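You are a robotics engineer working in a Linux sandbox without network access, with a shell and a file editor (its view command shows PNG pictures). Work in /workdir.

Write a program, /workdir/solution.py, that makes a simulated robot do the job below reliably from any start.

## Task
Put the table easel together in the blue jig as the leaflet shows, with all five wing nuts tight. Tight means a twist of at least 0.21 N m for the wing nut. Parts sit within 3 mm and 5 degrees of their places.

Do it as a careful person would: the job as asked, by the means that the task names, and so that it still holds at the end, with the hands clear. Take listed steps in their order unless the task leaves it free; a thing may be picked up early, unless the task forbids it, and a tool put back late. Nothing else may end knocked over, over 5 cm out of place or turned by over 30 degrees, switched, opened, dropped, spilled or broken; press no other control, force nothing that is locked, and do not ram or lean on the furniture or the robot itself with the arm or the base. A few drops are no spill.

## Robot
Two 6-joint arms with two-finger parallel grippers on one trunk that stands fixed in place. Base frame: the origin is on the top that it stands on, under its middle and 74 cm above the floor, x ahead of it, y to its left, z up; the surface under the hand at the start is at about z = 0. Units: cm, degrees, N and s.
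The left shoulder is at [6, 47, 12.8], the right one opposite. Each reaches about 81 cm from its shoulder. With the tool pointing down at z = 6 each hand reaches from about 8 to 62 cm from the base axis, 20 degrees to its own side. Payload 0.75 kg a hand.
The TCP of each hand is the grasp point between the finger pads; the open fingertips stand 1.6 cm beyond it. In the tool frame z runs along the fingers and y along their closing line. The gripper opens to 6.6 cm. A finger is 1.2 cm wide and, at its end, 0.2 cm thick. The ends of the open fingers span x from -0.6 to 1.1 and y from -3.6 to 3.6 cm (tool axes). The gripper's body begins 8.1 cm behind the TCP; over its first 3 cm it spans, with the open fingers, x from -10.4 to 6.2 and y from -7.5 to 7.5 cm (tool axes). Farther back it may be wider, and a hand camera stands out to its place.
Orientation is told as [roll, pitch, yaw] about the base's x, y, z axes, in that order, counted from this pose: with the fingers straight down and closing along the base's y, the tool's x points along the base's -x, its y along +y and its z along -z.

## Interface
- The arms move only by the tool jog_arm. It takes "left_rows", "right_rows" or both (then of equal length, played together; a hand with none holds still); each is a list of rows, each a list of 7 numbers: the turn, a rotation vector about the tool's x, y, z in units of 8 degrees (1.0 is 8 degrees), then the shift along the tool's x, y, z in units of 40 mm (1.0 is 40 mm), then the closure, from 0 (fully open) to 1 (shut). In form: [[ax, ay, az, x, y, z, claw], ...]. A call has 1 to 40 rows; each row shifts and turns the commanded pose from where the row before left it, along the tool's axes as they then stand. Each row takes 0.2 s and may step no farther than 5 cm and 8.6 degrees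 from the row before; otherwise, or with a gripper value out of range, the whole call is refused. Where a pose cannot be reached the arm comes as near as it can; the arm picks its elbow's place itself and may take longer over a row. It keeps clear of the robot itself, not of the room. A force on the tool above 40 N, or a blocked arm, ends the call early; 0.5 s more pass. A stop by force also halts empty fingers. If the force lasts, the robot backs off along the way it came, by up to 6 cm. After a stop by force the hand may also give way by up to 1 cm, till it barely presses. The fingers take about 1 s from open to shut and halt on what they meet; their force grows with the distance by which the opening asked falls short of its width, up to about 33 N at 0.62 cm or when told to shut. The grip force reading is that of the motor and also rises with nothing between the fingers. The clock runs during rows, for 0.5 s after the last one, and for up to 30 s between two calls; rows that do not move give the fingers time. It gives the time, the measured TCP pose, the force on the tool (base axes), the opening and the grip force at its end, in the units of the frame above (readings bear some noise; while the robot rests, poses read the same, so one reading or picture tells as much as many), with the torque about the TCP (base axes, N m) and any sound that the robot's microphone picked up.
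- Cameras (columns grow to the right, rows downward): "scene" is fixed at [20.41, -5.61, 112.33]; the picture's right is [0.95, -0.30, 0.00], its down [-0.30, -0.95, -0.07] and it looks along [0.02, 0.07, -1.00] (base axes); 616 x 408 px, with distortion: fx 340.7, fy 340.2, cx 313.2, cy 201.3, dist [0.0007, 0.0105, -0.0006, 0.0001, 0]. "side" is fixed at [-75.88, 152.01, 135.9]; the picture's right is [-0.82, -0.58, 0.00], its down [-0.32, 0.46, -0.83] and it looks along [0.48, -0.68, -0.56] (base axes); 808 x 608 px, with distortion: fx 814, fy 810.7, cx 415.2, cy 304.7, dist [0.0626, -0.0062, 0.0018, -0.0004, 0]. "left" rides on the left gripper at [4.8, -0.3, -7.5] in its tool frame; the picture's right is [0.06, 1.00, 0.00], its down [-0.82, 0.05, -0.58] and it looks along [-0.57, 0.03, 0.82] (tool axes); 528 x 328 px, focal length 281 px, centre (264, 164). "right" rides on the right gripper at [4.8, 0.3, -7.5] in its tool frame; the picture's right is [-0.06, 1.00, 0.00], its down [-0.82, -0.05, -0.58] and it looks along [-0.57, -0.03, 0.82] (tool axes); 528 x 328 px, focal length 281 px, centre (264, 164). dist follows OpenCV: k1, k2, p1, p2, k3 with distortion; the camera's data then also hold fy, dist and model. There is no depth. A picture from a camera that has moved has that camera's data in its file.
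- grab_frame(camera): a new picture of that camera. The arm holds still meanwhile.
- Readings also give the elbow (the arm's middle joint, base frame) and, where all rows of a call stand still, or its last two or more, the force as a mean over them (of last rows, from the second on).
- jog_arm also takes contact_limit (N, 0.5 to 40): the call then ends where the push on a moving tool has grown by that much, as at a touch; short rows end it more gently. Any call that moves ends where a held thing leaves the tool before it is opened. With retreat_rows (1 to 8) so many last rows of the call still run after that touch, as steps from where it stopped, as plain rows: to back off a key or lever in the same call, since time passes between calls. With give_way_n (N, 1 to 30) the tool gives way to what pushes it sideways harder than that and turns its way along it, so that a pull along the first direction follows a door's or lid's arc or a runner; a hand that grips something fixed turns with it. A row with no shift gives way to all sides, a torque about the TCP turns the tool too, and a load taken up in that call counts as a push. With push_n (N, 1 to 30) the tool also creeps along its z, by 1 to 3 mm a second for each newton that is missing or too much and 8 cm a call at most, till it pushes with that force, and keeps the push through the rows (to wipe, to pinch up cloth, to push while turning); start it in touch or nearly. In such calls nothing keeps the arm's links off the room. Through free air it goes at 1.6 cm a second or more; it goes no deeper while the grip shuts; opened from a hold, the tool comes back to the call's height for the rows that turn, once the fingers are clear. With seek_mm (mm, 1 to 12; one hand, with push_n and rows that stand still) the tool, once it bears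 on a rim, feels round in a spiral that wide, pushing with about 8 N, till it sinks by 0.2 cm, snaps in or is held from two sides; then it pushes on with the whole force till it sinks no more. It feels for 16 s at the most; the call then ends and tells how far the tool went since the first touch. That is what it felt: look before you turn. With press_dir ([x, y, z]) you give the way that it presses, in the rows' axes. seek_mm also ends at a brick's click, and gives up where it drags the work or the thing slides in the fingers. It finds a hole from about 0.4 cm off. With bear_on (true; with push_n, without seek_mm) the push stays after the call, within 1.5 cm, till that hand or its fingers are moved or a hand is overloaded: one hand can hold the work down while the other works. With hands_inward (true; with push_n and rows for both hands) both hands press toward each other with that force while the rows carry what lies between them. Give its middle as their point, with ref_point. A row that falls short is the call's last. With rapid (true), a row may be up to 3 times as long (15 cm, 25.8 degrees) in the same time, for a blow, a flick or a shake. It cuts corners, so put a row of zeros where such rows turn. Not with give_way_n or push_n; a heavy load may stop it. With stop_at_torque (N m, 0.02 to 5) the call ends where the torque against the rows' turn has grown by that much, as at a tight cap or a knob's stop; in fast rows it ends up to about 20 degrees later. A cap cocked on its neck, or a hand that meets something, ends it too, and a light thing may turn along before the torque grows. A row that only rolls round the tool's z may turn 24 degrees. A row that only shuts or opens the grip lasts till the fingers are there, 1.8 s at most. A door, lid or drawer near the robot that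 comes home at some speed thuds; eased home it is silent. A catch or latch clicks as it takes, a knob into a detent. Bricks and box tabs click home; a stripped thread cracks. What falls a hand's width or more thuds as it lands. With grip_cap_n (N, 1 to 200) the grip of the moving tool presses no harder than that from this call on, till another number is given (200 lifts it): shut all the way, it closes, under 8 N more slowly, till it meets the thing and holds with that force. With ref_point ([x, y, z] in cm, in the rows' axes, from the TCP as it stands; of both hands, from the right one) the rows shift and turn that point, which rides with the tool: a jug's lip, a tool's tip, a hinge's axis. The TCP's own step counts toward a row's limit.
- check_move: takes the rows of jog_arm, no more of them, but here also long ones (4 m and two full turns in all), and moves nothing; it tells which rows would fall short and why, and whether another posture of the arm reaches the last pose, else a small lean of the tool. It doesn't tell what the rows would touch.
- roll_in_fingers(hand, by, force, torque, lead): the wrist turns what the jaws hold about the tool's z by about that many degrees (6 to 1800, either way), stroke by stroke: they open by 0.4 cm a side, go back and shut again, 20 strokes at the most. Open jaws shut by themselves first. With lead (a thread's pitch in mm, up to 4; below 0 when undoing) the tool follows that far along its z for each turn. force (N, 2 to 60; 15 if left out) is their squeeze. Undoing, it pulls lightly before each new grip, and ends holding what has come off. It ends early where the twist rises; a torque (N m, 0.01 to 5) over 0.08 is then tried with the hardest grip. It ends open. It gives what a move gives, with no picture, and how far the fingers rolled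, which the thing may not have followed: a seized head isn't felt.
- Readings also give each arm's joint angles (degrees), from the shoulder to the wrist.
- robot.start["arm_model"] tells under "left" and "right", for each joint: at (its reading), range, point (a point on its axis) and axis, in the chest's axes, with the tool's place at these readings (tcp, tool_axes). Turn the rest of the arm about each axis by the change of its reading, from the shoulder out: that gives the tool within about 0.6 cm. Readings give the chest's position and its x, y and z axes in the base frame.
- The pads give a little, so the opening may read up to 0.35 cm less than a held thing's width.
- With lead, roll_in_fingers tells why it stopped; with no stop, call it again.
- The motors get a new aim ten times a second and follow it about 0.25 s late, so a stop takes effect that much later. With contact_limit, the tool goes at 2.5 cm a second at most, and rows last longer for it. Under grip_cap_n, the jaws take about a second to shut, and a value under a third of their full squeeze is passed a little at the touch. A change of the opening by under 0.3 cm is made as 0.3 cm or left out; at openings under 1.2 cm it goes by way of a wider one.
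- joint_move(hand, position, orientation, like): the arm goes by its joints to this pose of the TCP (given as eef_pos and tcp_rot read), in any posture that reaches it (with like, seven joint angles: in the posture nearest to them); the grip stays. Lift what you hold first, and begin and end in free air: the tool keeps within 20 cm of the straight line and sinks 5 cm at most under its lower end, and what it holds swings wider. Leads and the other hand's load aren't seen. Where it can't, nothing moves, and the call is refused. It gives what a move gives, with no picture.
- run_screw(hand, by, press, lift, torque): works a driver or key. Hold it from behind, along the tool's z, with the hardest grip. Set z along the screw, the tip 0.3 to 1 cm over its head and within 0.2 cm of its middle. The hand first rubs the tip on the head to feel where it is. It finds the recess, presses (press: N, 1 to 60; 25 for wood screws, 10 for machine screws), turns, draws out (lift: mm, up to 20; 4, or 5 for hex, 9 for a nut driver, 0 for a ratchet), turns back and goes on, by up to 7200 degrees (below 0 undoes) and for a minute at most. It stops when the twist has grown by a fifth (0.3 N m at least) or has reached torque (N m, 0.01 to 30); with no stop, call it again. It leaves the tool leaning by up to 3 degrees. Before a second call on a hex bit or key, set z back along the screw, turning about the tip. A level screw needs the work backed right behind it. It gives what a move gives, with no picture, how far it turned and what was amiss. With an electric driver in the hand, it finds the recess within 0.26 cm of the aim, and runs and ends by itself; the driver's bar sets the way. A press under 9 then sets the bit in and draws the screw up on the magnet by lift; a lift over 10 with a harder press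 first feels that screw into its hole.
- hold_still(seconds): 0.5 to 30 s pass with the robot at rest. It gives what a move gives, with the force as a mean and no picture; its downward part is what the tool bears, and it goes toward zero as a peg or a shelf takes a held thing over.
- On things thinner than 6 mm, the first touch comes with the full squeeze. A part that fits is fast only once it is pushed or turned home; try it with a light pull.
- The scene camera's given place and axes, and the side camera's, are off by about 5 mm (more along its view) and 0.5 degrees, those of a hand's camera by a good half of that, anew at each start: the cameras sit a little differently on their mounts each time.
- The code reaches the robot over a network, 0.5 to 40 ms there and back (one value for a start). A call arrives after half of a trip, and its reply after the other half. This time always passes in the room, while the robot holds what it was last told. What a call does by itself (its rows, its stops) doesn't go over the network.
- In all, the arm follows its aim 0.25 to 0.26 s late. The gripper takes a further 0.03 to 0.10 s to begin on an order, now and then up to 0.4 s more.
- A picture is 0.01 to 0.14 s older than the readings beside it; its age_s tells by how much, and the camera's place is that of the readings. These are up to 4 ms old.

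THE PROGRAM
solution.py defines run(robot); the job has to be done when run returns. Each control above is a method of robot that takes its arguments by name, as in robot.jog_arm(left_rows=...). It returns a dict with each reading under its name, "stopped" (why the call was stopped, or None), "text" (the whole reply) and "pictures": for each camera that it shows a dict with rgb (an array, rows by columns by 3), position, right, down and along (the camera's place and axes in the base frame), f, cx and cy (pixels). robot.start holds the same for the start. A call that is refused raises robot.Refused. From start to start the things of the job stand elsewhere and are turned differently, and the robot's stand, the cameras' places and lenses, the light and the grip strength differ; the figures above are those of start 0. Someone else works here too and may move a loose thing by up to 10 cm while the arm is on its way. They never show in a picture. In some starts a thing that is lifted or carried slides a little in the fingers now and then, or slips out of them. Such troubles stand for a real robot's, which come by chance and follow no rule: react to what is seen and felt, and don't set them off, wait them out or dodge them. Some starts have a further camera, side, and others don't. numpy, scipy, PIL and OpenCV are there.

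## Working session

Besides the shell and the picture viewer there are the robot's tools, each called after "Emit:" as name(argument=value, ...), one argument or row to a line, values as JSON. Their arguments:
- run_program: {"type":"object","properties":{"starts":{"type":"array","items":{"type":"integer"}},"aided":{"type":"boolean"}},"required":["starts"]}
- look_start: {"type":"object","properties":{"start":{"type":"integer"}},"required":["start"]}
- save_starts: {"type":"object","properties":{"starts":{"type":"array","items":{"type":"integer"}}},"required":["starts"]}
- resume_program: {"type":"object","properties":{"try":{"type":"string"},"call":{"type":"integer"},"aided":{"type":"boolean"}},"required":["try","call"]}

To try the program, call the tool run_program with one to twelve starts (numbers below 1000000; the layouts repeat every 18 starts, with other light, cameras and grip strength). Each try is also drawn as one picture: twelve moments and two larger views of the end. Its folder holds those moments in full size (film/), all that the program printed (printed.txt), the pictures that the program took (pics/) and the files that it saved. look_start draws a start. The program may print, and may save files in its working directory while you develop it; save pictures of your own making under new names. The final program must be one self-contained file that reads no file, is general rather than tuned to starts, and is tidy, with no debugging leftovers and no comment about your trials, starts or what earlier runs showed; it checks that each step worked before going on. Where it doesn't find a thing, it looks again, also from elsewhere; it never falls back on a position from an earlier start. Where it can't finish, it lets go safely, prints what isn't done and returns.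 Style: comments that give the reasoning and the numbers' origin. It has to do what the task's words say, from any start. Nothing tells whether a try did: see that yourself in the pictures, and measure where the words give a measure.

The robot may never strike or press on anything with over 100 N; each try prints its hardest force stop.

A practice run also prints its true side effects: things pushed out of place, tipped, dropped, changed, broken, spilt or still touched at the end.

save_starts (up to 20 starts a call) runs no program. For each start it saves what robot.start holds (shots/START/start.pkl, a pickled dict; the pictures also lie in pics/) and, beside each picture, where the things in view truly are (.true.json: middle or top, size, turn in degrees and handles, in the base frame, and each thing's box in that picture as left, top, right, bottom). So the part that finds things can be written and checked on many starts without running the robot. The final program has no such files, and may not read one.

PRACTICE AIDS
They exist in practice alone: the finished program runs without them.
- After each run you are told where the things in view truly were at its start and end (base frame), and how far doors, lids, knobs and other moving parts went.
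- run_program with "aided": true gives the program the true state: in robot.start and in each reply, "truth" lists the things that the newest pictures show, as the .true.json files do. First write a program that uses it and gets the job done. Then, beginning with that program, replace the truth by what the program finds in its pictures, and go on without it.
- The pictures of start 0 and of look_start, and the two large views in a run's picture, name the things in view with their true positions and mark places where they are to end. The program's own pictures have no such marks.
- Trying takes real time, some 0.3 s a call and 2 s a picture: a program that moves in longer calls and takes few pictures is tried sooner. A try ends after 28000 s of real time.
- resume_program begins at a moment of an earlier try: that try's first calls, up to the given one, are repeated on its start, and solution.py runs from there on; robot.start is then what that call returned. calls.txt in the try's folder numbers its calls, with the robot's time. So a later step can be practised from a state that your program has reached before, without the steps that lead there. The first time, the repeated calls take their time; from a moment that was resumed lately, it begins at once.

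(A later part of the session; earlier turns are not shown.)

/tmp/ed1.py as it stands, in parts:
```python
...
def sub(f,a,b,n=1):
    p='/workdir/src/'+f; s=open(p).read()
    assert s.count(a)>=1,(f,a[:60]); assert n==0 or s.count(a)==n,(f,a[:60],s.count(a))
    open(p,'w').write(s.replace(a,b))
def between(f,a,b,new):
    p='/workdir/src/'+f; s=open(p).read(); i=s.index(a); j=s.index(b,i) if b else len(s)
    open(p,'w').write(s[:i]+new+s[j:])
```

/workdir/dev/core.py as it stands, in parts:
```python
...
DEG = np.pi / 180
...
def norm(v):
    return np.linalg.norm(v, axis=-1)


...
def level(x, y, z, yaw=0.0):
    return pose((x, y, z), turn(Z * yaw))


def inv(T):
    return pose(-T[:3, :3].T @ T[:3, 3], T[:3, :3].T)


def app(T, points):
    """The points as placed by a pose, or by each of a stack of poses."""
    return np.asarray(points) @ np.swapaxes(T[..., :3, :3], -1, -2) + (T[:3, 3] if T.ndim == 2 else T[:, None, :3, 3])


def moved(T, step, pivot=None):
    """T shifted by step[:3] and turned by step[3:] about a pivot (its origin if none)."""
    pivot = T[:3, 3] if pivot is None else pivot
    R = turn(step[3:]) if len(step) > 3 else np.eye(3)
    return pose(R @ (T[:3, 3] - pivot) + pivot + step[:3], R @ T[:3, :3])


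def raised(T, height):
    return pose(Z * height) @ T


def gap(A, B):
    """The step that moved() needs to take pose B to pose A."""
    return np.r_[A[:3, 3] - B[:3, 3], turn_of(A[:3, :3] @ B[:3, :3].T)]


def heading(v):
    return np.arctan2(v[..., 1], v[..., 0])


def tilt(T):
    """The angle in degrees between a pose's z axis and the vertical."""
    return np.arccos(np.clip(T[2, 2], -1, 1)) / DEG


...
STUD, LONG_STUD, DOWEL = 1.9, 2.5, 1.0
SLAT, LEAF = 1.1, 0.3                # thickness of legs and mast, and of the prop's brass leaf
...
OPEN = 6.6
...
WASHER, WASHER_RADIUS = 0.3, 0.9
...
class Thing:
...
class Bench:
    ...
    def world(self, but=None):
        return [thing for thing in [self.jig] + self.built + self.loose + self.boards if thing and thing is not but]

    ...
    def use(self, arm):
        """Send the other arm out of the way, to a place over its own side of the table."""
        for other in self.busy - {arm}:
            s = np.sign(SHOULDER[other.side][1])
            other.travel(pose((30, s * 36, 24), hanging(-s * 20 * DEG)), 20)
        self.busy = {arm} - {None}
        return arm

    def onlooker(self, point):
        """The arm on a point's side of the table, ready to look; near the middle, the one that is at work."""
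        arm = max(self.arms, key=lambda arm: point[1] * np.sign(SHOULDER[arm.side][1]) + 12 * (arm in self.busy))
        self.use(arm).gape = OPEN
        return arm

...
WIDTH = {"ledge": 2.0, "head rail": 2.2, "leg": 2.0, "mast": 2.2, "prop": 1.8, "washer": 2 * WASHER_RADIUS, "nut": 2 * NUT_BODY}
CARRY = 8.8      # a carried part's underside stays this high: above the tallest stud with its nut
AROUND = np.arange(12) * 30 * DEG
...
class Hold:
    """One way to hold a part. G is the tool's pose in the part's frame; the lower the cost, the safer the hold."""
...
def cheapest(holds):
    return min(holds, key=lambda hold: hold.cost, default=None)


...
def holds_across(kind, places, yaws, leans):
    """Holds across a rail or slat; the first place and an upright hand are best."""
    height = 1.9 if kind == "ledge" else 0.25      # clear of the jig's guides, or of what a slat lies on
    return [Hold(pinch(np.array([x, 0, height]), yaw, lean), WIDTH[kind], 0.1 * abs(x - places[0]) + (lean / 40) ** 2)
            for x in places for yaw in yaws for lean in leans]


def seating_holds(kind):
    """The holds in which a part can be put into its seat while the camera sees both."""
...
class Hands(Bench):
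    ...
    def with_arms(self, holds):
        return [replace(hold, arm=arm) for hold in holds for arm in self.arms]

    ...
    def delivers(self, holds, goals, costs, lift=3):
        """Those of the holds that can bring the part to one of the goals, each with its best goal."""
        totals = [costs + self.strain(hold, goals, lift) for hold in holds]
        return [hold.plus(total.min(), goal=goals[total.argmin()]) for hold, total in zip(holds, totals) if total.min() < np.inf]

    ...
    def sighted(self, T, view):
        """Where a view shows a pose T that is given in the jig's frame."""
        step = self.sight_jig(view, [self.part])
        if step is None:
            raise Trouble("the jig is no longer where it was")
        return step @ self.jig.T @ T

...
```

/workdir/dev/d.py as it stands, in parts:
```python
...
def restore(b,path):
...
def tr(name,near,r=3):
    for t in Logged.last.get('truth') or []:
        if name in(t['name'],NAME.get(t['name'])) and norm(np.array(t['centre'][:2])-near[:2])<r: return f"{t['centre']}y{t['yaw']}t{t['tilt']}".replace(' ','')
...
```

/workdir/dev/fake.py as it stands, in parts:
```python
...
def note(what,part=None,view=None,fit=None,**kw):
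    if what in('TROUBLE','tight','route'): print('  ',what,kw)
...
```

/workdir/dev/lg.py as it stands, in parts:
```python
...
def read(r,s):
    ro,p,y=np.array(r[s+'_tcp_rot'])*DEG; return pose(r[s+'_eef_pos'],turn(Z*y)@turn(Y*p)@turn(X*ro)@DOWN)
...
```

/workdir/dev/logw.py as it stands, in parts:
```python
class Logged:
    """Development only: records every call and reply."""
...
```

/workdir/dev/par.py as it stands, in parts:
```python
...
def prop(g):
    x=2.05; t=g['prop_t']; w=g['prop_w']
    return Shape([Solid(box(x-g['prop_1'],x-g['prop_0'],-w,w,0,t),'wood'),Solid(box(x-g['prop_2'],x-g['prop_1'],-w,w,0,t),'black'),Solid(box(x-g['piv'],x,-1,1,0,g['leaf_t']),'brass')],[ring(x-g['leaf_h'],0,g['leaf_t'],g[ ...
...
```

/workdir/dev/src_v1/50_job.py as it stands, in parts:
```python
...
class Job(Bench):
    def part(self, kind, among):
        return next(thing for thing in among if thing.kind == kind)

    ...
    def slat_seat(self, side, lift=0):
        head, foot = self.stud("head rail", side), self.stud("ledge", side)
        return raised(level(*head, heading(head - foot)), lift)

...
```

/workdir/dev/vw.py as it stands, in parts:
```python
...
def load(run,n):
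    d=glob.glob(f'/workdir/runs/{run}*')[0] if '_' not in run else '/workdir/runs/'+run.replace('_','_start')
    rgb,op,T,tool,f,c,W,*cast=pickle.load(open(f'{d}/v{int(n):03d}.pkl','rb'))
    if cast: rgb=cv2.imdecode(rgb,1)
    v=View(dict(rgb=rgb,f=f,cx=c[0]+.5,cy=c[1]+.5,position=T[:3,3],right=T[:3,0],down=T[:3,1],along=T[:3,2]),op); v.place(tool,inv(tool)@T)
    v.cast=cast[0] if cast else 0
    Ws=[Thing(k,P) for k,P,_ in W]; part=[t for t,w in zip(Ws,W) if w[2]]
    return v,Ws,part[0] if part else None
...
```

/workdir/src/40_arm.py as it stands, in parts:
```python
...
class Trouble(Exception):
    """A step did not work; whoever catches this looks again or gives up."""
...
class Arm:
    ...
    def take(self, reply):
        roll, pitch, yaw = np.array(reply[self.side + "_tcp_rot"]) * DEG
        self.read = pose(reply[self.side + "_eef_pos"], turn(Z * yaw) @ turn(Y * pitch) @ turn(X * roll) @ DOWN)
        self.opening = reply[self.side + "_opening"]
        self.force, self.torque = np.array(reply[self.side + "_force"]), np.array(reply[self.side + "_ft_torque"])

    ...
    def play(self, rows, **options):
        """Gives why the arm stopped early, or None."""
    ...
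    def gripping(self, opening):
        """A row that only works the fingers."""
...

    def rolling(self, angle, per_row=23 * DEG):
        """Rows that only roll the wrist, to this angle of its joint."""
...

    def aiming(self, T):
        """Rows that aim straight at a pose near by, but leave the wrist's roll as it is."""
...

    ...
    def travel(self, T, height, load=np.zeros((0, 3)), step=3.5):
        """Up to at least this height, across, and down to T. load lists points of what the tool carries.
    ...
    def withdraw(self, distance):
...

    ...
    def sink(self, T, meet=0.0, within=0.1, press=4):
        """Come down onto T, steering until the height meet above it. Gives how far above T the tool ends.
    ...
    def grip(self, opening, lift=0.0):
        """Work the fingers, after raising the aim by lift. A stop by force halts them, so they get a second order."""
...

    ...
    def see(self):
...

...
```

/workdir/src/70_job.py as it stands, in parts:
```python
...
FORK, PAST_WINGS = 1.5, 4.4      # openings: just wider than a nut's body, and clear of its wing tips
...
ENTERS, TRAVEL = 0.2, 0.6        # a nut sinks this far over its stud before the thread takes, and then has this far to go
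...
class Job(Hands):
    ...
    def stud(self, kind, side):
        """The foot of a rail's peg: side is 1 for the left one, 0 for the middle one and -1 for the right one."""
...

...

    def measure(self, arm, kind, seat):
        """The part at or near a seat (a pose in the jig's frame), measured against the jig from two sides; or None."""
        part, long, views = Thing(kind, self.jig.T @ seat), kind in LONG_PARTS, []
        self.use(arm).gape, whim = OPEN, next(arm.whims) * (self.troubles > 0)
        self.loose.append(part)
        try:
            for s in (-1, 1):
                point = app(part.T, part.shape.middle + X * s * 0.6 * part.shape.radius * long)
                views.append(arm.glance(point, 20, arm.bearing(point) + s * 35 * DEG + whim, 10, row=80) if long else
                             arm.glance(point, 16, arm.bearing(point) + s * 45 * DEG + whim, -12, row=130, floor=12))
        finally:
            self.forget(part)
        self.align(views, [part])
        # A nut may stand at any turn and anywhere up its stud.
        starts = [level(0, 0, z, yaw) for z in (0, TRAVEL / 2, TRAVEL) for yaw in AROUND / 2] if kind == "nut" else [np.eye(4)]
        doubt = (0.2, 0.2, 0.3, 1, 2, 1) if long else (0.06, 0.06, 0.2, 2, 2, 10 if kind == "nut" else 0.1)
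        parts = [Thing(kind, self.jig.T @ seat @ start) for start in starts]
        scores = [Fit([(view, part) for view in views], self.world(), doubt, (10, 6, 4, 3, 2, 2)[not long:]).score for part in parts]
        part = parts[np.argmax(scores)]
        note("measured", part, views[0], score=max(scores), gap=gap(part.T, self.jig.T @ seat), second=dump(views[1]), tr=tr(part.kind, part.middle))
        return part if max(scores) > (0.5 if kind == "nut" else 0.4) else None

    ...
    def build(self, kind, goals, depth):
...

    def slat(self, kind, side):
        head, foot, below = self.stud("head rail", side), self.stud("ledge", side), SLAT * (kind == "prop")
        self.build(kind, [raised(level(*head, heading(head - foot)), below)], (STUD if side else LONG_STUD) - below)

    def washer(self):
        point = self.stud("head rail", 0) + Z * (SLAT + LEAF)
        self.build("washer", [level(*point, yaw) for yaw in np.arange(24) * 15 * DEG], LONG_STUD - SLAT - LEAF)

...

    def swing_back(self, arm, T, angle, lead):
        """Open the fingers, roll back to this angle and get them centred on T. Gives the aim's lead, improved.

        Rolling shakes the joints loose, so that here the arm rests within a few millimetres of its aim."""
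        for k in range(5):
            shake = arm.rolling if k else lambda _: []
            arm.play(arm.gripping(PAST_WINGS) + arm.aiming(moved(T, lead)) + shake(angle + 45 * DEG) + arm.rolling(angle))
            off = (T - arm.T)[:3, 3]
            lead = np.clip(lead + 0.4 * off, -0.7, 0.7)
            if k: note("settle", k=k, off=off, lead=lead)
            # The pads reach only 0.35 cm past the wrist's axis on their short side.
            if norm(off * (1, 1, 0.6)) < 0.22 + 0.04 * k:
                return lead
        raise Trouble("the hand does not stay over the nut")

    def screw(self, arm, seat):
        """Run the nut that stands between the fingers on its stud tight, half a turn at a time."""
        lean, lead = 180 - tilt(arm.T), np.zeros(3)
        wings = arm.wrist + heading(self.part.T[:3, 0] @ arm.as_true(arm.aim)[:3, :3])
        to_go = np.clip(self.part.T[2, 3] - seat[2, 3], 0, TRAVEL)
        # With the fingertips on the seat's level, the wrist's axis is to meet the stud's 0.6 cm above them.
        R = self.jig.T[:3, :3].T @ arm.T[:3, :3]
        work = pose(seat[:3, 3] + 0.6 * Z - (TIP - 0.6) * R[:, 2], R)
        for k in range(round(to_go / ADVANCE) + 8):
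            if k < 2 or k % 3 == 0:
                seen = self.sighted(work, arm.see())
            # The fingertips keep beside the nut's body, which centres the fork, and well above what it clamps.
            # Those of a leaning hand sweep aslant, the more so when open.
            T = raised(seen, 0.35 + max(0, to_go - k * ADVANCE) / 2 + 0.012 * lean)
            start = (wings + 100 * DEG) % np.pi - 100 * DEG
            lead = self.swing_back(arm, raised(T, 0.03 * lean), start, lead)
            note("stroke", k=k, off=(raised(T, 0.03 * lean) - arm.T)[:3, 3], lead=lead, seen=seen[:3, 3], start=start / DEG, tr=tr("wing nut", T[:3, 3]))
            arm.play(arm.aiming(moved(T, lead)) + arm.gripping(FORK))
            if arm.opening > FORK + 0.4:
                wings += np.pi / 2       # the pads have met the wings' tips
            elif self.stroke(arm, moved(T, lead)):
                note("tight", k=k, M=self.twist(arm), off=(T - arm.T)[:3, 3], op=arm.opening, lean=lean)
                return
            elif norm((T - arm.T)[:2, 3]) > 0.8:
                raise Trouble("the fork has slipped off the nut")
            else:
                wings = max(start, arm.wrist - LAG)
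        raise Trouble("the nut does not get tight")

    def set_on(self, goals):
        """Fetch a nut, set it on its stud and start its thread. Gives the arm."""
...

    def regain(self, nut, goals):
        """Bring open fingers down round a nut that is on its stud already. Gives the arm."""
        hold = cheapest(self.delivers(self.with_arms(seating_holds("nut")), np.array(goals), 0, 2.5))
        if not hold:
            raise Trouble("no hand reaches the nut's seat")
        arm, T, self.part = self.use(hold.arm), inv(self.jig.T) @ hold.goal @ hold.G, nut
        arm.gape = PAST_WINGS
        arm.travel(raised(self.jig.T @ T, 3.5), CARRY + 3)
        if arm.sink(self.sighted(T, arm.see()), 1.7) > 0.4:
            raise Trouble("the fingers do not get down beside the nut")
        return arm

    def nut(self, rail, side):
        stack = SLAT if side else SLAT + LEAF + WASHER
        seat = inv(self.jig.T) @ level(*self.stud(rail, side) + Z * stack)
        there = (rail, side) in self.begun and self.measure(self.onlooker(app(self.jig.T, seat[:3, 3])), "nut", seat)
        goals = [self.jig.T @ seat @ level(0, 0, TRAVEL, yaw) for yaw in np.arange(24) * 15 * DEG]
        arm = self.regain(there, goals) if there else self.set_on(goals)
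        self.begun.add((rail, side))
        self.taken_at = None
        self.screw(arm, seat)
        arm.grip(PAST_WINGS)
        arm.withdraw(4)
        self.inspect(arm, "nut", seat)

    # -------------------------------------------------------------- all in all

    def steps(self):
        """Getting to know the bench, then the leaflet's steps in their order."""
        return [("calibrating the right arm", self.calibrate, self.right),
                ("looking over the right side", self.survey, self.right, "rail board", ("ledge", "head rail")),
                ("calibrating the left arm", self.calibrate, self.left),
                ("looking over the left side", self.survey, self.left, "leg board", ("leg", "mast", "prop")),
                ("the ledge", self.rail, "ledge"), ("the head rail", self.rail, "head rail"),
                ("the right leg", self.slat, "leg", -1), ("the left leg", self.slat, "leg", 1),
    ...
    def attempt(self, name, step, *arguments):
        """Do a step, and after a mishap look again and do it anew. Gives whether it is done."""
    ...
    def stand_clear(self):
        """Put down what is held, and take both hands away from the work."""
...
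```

```bash
cd /workdir && cat /tmp/ed1.py; cat dev/d.py; cat dev/e7.py; cat dev/build.py; cat src/10_space.py | sed -n 1,75p
```

```text
import re
def sub(f,a,b,n=1):
    p='/workdir/src/'+f; s=open(p).read()
    assert s.count(a)>=1,(f,a[:60]); assert n==0 or s.count(a)==n,(f,a[:60],s.count(a))
    open(p,'w').write(s.replace(a,b))
def between(f,a,b,new):
    p='/workdir/src/'+f; s=open(p).read(); i=s.index(a); j=s.index(b,i) if b else len(s)
    open(p,'w').write(s[:i]+new+s[j:])
import os,time,traceback
np.set_printoptions(precision=2,suppress=True,linewidth=220)
_notes=open('notes.txt','w'); _B=[None]; _n=[0]
NAME={'picture ledge':'ledge','head rail':'head rail','easel leg':'leg','easel mast':'mast','hinged prop':'prop','thick washer':'washer','wing nut':'nut','rail board':'rail board','leg board':'leg board','easel jig':'jig'}
def _fmt(k,v):
    if isinstance(v,np.ndarray) and v.shape==(6,): v=np.r_[v[:3],v[3:]/DEG]
    if isinstance(v,np.ndarray): return k+'='+','.join(f'{x:.2f}' for x in v.ravel())
    return f'{k}={v:.2f}' if isinstance(v,float) else f'{k}={v}'
def dump(view,part=None):
    _n[0]+=1; W=_B[0].world(part)+([part] if part else [])
    pickle.dump((cv2.imencode('.png',view.rgb)[1],view.opening,view.T,view.tool,view.f,view.centre,[(t.kind,t.T,t is part) for t in W],view.cast),open(f'v{_n[0]:03d}.pkl','wb')); return f'#{_n[0]}'
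def note(what,part=None,view=None,fit=None,**kw):
    s=f'[{Logged.calls}|{Logged.clock:.0f}s] {what} '+(part.kind+' ' if part else '')
    if fit is not None: s+=f'{fit.score:.2f}/{fit.count} '
    if view is not None: s+=dump(view,part)+' '
    _notes.write(s+' '.join(_fmt(k,v) for k,v in kw.items())+'\n'); _notes.flush()
def true_things(truth,jigT):
    j=[t for t in truth if t['name']=='easel jig'][0]; C=jigT@inv(level(*j['centre'][:2],0,(j['yaw']+90)*DEG)); out=[]
    for t in truth:
        k=NAME.get(t['name'])
        if not k or k=='jig': continue
        yaw=(t['yaw']+(0 if k in('ledge','head rail','nut','washer') else 90))*DEG; R=turn(Z*yaw)
        if k=='nut' or t['tilt']>60: R=R@turn(X*t['tilt']*DEG)
        m=SHAPES[k].middle.copy()
        if k=='prop': m=np.array([-1.02,0,.4])
        if k=='rail board': m[2]=.95
        out.append(Thing(k,C@pose(np.array(t['centre'])-R@m,R)))
    return out
def layout_truth(n):
    import json,glob
    T={}
    for f in glob.glob(f'/workdir/shots/{n}/pics/000_*.true.json'):
        for t in json.load(open(f))['things']: T[t['name'],tuple(t['centre'])]=t
    if n==7:
        for t in pickle.load(open('/workdir/dev/truth7.pkl','rb')): T[t['name'],tuple(t['centre'])]=t
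    if not any(k[0]=='easel jig' for k in T): T[0]=dict(name='easel jig',yaw=-90,tilt=0,centre=(35.5,-6.6,2) if n in(2,3,7,16) else (35.5,-1.6,2) if n in(4,13,15,17) else (25.5,-6.6,2) if n in(9,10,14) else (30.5,-1.6,2))
    return list(T.values())
def seed(b,robot):
    th=true_things(layout_truth(int(os.getcwd().split('start')[-1].split('_')[0])%18),b.jig.T)
    b.boards=[t for t in th if 'board' in t.kind]; b.loose=[t for t in th if 'board' not in t.kind]
def checkpoint(b,name):
    st={k:v for k,v in b.__dict__.items() if k not in('arms','left','right','busy','room','part','hold')}
    st['_arms']={a.side:{k:v for k,v in a.__dict__.items() if k not in('robot','room')} for a in b.arms}; st['_busy']=[a.side for a in b.busy]; st['_room']=b.room.jig
    def enc(v):
        if isinstance(v,Thing): return ('Thing',id(v),v.kind,v.T)
        if isinstance(v,list): return [enc(x) for x in v]
        if isinstance(v,dict): return {k:enc(x) for k,x in v.items()}
        return v
    st['_n']=_n[0]
    pickle.dump(enc(st),open(f'ck_{name}.pkl','wb')); note('CHECKPOINT '+name)
def restore(b,path):
    seen={}
    def dec(v):
        if isinstance(v,tuple) and len(v)==4 and isinstance(v[0],str) and v[0]=='Thing': return seen.setdefault(v[1],Thing(v[2],v[3]))
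        if isinstance(v,list): return [dec(x) for x in v]
        if isinstance(v,dict): return {k:dec(x) for k,x in v.items()}
        return v
    st=dec(pickle.load(open(path,'rb')))
    for a in b.arms: a.__dict__.update(st['_arms'][a.side])
    b.busy={a for a in b.arms if a.side in st['_busy']}; b.room.jig=st['_room']
    b.__dict__.update({k:v for k,v in st.items() if k[0]!='_'})
def run(robot):
    import traceback
    if not {'left','right'}<=set(robot.start.get('pictures',{})): robot.start['pictures']=pickle.load(open('/workdir/shots/0/start.pkl','rb'))['pictures']
    robot=Logged(robot); b=_B[0]=Job(robot); t0=time.time()
    try: main(b,robot)
    except BaseException: _notes.write(traceback.format_exc(limit=-3))
    note('end',real=time.time()-t0)
def tr(name,near,r=3):
    for t in Logged.last.get('truth') or []:
        if name in(t['name'],NAME.get(t['name'])) and norm(np.array(t['centre'][:2])-near[:2])<r: return f"{t['centre']}y{t['yaw']}t{t['tilt']}".replace(' ','')
def nominal(b):
    for t in b.built:
        if t.kind in('ledge','head rail'):
            x,z=(LEDGE_X,PLATE) if t.kind=='ledge' else (HEAD_X,RISER); t.T=level(x,0,z,90*DEG)
    J=level(*b.jig.T[:2,3],0,heading(b.jig.T[:3,0])); old=b.jig.T; b.jig.T=J
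    for t in b.built:
        if t.kind in('ledge','head rail'): t.T=J@t.T
    for t in b.built:
        if t.kind in('leg','mast','prop'): t.T=b.slat_seat(int(np.sign(round(app(inv(J),t.T[:3,3])[1]/4))),SLAT*(t.kind=='prop'))
def truth_now(b,kind):
    n=int(os.getcwd().split('start')[-1].split('_')[0])%18
    j=[t for t in layout_truth(n) if t['name']=='easel jig']
    return [t for t in true_things(j+[t for t in Logged.last.get('truth') or [] if t['name']!='easel jig'],b.jig.T) if t.kind==kind]
def why_route(a,route,points):
    aims=np.array(a.course(route,3)); q=joints_of(a.side,aims); sw=app(a.as_true(aims),points); o=~a.room.open_at(sw)
    return f"q{np.flatnonzero(((q<LOWEST)|(q>HIGHEST)).any(0))} wall{sw[o][:1].round()} head{a.room.relief.headroom(sw,1).min():.1f}"
CAP=2500
class Enough(BaseException): pass
_play=Arm.play
def _capped(s,*a,**k):
    if Logged.clock>CAP: raise Enough()
    return _play(s,*a,**k)
Arm.play=_capped
def main(b,robot): rest(b,-4)
def rest(b,first):
    n=int(os.getcwd().split('start')[-1].split('_')[0])
    if n%3==0:
        old=b.stroke; count=[0]
        def stroke(*a,**k):
            count[0]+=1
            if count[0]==(2 if n%2 else 6): raise Trouble('practice: break off')
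            return old(*a,**k)
        b.stroke=stroke
    for k,(name,step,*args) in enumerate(b.steps(),-4):
        if k<first: continue
        if not b.attempt(name,step,*args):
            note('GAVE UP',step=name); b.put_back(); b.free_hands()
            if k<7 or b.troubles>MISHAPS: break
        elif k>=-1:
            keep=b.__dict__.pop('stroke',None); checkpoint(b,str(k+1))
            if keep: b.stroke=keep
    b.stand_clear()
import sys,glob,re
parts=sorted(glob.glob('/workdir/src/*.py'))
src=''.join(open(f).read() for f in parts)
open('/workdir/dev/core.py','w').write(src)
if len(sys.argv)>1 and sys.argv[1]!='core':
    if sys.argv[1]!='final':
        src+='\n'+open('/workdir/dev/logw.py').read().replace('class Logged','import pickle\nclass Logged')
        for x in sys.argv[1:]: src+='\n'+open(f'/workdir/dev/{x}.py').read()
    else:
        src=''.join(l for l in src.splitlines(True) if not re.match(r'\s*(if .*: )?(note|dump)\(',l))
        assert not re.search(r'\b(note|dump|tr|why_route)\(|traceback',src)
    open('/workdir/solution.py','w').write(src)
    compile(src,'solution.py','exec')
from copy import copy
from dataclasses import dataclass, replace
from itertools import cycle, product

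import cv2
import numpy as np
from scipy.optimize import least_squares
from scipy.spatial import ConvexHull

# ------------------------------------------------------------------ poses
# A pose is a 4 x 4 matrix; lengths are in cm, angles in radians.

X, Y, Z = np.eye(3)
DEG = np.pi / 180


def turn(v):
    """The rotation matrix of a rotation vector."""
    return cv2.Rodrigues(np.asarray(v, float))[0]


def about(axis, angle):
    """The rotation matrix about axis 0, 1 or 2 for an angle; or a stack of them, for an array of angles."""
    R, i, j = np.zeros(np.shape(angle) + (3, 3)), (axis + 1) % 3, (axis + 2) % 3
    R[..., axis, axis] = 1
    R[..., i, i] = R[..., j, j] = np.cos(angle)
    R[..., j, i], R[..., i, j] = np.sin(angle), -np.sin(angle)
    return R


def turn_of(R):
    """The rotation vector of a rotation matrix."""
    v = np.array([R[2, 1] - R[1, 2], R[0, 2] - R[2, 0], R[1, 0] - R[0, 1]]) / 2
    cos = (np.trace(R[:3, :3]) - 1) / 2
    if cos < -0.9:
        return cv2.Rodrigues(np.ascontiguousarray(R[:3, :3]))[0].ravel()
    return v / np.sinc(np.arctan2(norm(v), cos) / np.pi)


def norm(v):
    return np.linalg.norm(v, axis=-1)


def unit(v):
    return v / (norm(v)[..., None] + 1e-12)


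def pose(p=(0, 0, 0), R=np.eye(3)):
    T = np.zeros(np.shape(p)[:-1] + (4, 4))
    T[..., :3, :3], T[..., :3, 3], T[..., 3, 3] = R, p, 1
    return T


def level(x, y, z, yaw=0.0):
    return pose((x, y, z), turn(Z * yaw))


def inv(T):
    return pose(-T[:3, :3].T @ T[:3, 3], T[:3, :3].T)


def app(T, points):
    """The points as placed by a pose, or by each of a stack of poses."""
    return np.asarray(points) @ np.swapaxes(T[..., :3, :3], -1, -2) + (T[:3, 3] if T.ndim == 2 else T[:, None, :3, 3])


def moved(T, step, pivot=None):
    """T shifted by step[:3] and turned by step[3:] about a pivot (its origin if none)."""
    pivot = T[:3, 3] if pivot is None else pivot
    R = turn(step[3:]) if len(step) > 3 else np.eye(3)
    return pose(R @ (T[:3, 3] - pivot) + pivot + step[:3], R @ T[:3, :3])


def raised(T, height):
    return pose(Z * height) @ T
```

```bash
cd /workdir && cat > /tmp/e.py <<'EOF'
exec(open('/tmp/ed1.py').read())
f='70_job.py'
between(f,'    def swing_back(self','    def screw(self','''    def swing_back(self, arm, T, angle, lead):
        """Open the fingers, roll back to this angle and get them centred over T. Gives the aim's sideways lead, improved.

        Rolling shakes the joints loose, so that here the arm rests within a few millimetres of its aim,
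        though at a long reach up to 0.9 cm below it. The open fingertips of a leaning hand sweep lower still."""
        axis = T[:3, 2]
        above = moved(T, -axis * (0.7 + 0.04 * (180 - tilt(T))))
        for k in range(5):
            shake = arm.rolling if k else lambda _: []
            arm.play(arm.gripping(PAST_WINGS) + arm.aiming(moved(above, lead)) + shake(angle + 45 * DEG) + arm.rolling(angle))
            off = np.cross(np.cross(axis, (T - arm.T)[:3, 3]), axis)
            lead = np.clip(lead + 0.4 * off, -0.7, 0.7)
            if k: note("settle", k=k, off=off, lead=lead)
            # The pads reach only 0.35 cm past the wrist's axis on their short side.
            if norm(off) < 0.22 + 0.04 * k:
                return lead
        raise Trouble("the hand does not stay over the nut")

''')
sub(f,'''            # Those of a leaning hand sweep aslant, the more so when open.
''','')
sub(f,'lead = self.swing_back(arm, raised(T, 0.03 * lean), start, lead)','lead = self.swing_back(arm, T, start, lead)')
sub(f,'off=(raised(T, 0.03 * lean) - arm.T)[:3, 3], lead=lead, seen','off=(T - arm.T)[:3, 3], lead=lead, seen')
between(f,'    def regain(self','    def nut(self','''    def straddle(self, holds, goals, opening, meet):
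        """Bring open fingers down round something that is built in, in the best of the holds. Gives the arm."""
        hold = cheapest(self.delivers(self.with_arms(holds), np.array(goals), 0, 2.5))
        if not hold:
            raise Trouble("no hand reaches that far")
        arm, T = self.use(hold.arm), inv(self.jig.T) @ hold.goal @ hold.G
        arm.gape = opening
        arm.travel(raised(self.jig.T @ T, 3.5), CARRY + 3)
        if arm.sink(self.sighted(T, arm.see()), meet) > 0.4:
            raise Trouble(f"the fingers do not get down beside the {self.part.kind}")
        return arm

''')
sub(f,'''        there = (rail, side) in self.begun and self.measure(self.onlooker(app(self.jig.T, seat[:3, 3])), "nut", seat)
''','''        self.part = self.measure(self.onlooker(app(self.jig.T, seat[:3, 3])), "nut", seat) if (rail, side) in self.begun else None
''')
sub(f,'arm = self.regain(there, goals) if there else self.set_on(goals)','arm = self.straddle(seating_holds("nut"), goals, PAST_WINGS, 1.7) if self.part else self.set_on(goals)')
sub(f,'''    # -------------------------------------------------------------- all in all
''','''    def straighten(self, off=0):
        """The prop hangs on one stud, so a finger may have swung it aside. Fingers that close over its place swing it back."""
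        self.part = prop = next(thing for thing in self.built if thing.kind == "prop")
        seat = inv(self.jig.T) @ self.slat_seat("prop", 0) @ level(0, 0, 0, off)
        for _ in range(3):
            seen = self.measure(self.onlooker(prop.middle), "prop", seat, prop)
            if not seen:
                raise Trouble("the prop is not to be seen on its stud")
            prop.T, swing = seen.T, abs(gap(seen.T, self.jig.T @ seat)[5])
            if swing < 2.5 * DEG:
                return
            # The open fingers leave it 2.4 cm to either side.
            holds = holds_across("prop", (-np.clip(1.8 / np.tan(swing), 4.5, 12),), (0, np.pi), (0, -10, 10, -20))
            arm = self.straddle(holds, [self.jig.T @ seat], OPEN, 0.8)
            arm.grip(WIDTH["prop"])
            note("squeezed", op=arm.opening, F=arm.force, tr=tr("prop", prop.middle, 30), jig=tr("jig", prop.middle, 30))
            arm.grip(OPEN)
            arm.withdraw(4)
        raise Trouble("the prop does not come straight")

    # -------------------------------------------------------------- all in all
''')
between(f,'    def slat(self','    def washer(self','''    def slat_seat(self, kind, side):
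        head, foot = self.stud("head rail", side), self.stud("ledge", side)
        return raised(level(*head, heading(head - foot)), SLAT * (kind == "prop"))

    def slat(self, kind, side):
        self.build(kind, [self.slat_seat(kind, side)], (STUD if side else LONG_STUD) - SLAT * (kind == "prop"))

''')
sub(f,'def measure(self, arm, kind, seat):','def measure(self, arm, kind, seat, mapped=None):')
sub(f,'''        # A nut may stand at any turn and anywhere up its stud.
        starts = [level(0, 0, z, yaw) for z in (0, TRAVEL / 2, TRAVEL) for yaw in AROUND / 2] if kind == "nut" else [np.eye(4)]
''','''        # A nut may stand at any turn and anywhere up its stud, and the prop may have swung about its own.
        starts = ([level(0, 0, z, yaw) for z in (0, TRAVEL / 2, TRAVEL) for yaw in AROUND / 2] if kind == "nut" else
                  [level(0, 0, 0, yaw * DEG) for yaw in (range(-30, 31, 3) if kind == "prop" else (0,))])
''')
sub(f,'self.world(), doubt, (10, 6','self.world(mapped), doubt, (10, 6')
EOF
python /tmp/e.py && cat > dev/e8.py <<'EOF'
def main(b,robot):
    restore(b,'/workdir/runs/029_start193/ck_9.pkl'); Logged.last=robot.start
    arm=b.right; arm.take(robot.start); arm.aim=pickle.load(open('/workdir/dev/aim193.pkl','rb')); arm.gape=0; b.busy={arm}
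    stack=SLAT+LEAF+WASHER; seat=inv(b.jig.T)@level(*b.stud('head rail',0)+Z*stack)
    def fetch(kind,goals):
        b.part=Thing('nut',b.jig.T@seat@level(0,0,TRAVEL,heading(arm.T[:3,0])-heading(b.jig.T[:3,0]))); b.hold=Hold(inv(b.part.T)@arm.T,1.36,0,arm=arm,goal=b.part.T)
    b.fetch=fetch; b.set_down=lambda *a:None
    b.attempt('middle',b.nut,'head rail',0)
    note('prop',tr=tr('prop',b.jig.middle,30))
    try: b.straighten(9*DEG)
    except Trouble as t: note('T',why=str(t))
    b.straighten()
    b.built=[t for t in b.built if not(t.kind=='nut' and norm(t.T[:2,3]-(b.jig.T@seat)[:2,3])<1)]
    b.attempt('middle again',b.nut,'head rail',0)
    b.stand_clear()
EOF
python dev/build.py d e8
```

```text
(no output)
```

Emit:
resume_program(
  try="029_start193",
  call=1227,
  aided=true,
)

```text
start 193: the program ran to its end; ended at 2176 s after 228 calls; force stops 0; side effects: none; picture: runs/033_start193/film.png
truly, at the start (base frame, cm): picture ledge middle [37.9, -24.5, 3.8], turned 154.0 degrees; head rail middle [37.4, -32.5, 3.0], turned 0.0 degrees; easel leg middle [38.4, 41.7, 1.7], turned -91.0 degrees; easel leg middle [38.3, 36.1, 1.7], turned -91.0 degrees; easel mast middle [38.4, 30.5, 1.7], turned -91.0 degrees; hinged prop middle [48.2, 24.8, 1.5], turned -91.0 degrees; thick washer middle [46.4, -41.4, 2.1], turned -90.0 degrees; wing nut middle [24.2, -33.0, 1.6], turned -46.0 degrees; wing nut middle [29.1, -39.3, 1.6], turned 108.0 degrees; wing nut middle [49.9, -43.7, 1.6], turned -114.0 degrees; wing nut middle [50.9, -34.3, 1.6], turned -137.0 degrees; wing nut middle [42.4, -37.2, 1.6], turned 15.0 degrees; easel jig middle [35.5, -1.6, 2.4], turned -90.0 degrees; rail board middle [37.4, -35.3, 1.0],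 turned -90.0 degrees; prop leg middle [36.0, 24.9, 1.6], turned to 0.0 degrees (shut 0.0, open 30.0); easel leaflet middle [64.7, -2.6, 13.3], turned -86.0 degrees
truly, at the end (base frame, cm): picture ledge middle [26.2, -4.6, 4.3], turned 93.0 degrees; head rail middle [44.1, -3.5, 5.7], turned 93.0 degrees; easel leg middle [33.0, 3.7, 5.6], turned -97.0 degrees; easel leg middle [34.0, -12.0, 5.5], turned -76.0 degrees; easel mast middle [38.0, -3.9, 5.5], turned -87.0 degrees; hinged prop middle [43.1, -3.6, 6.5], turned -87.0 degrees; thick washer middle [44.1, -3.5, 6.5], turned -58.0 degrees; wing nut middle [24.3, -33.0, 1.6], turned -46.0 degrees; wing nut middle [44.1, -3.5, 7.6], turned 0.0 degrees; wing nut middle [49.9, -43.8, 1.6], turned -114.0 degrees; wing nut middle [44.5, -9.5, 7.0], turned 167.0 degrees; wing nut middle [26.7, -13.8, 7.0], turned -37.0 degrees; rail board middle [37.4, -35.3, 1.0], turned -90.0 degrees; leg board middle [38.4, 33.3, 0.6], turned -91.0 degrees; prop leg middle [31.0, -4.3, 6.6], turned to 0.0 degrees (shut 0.0, open 30.0); blue team shirt middle [65.4, 37.0, 3.1], its own corners (two of the hem, then the upper outer ends) [[68.6, 38.2, 0.9], [66.0, 38.8, 0.1], [59.6, 45.7, 0.1], [68.1, 27.1, 0.2]], the middle of its top edge [61.0, 35.4, 0.2], 21% lying open
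truly, parts that move: prop leg turns from 0 (shut) to 30 (open) degrees: 0 at the start, 0 to 0.2 on the way, 0 at the end
Trouble with middle: the nut is not in its seat.
```

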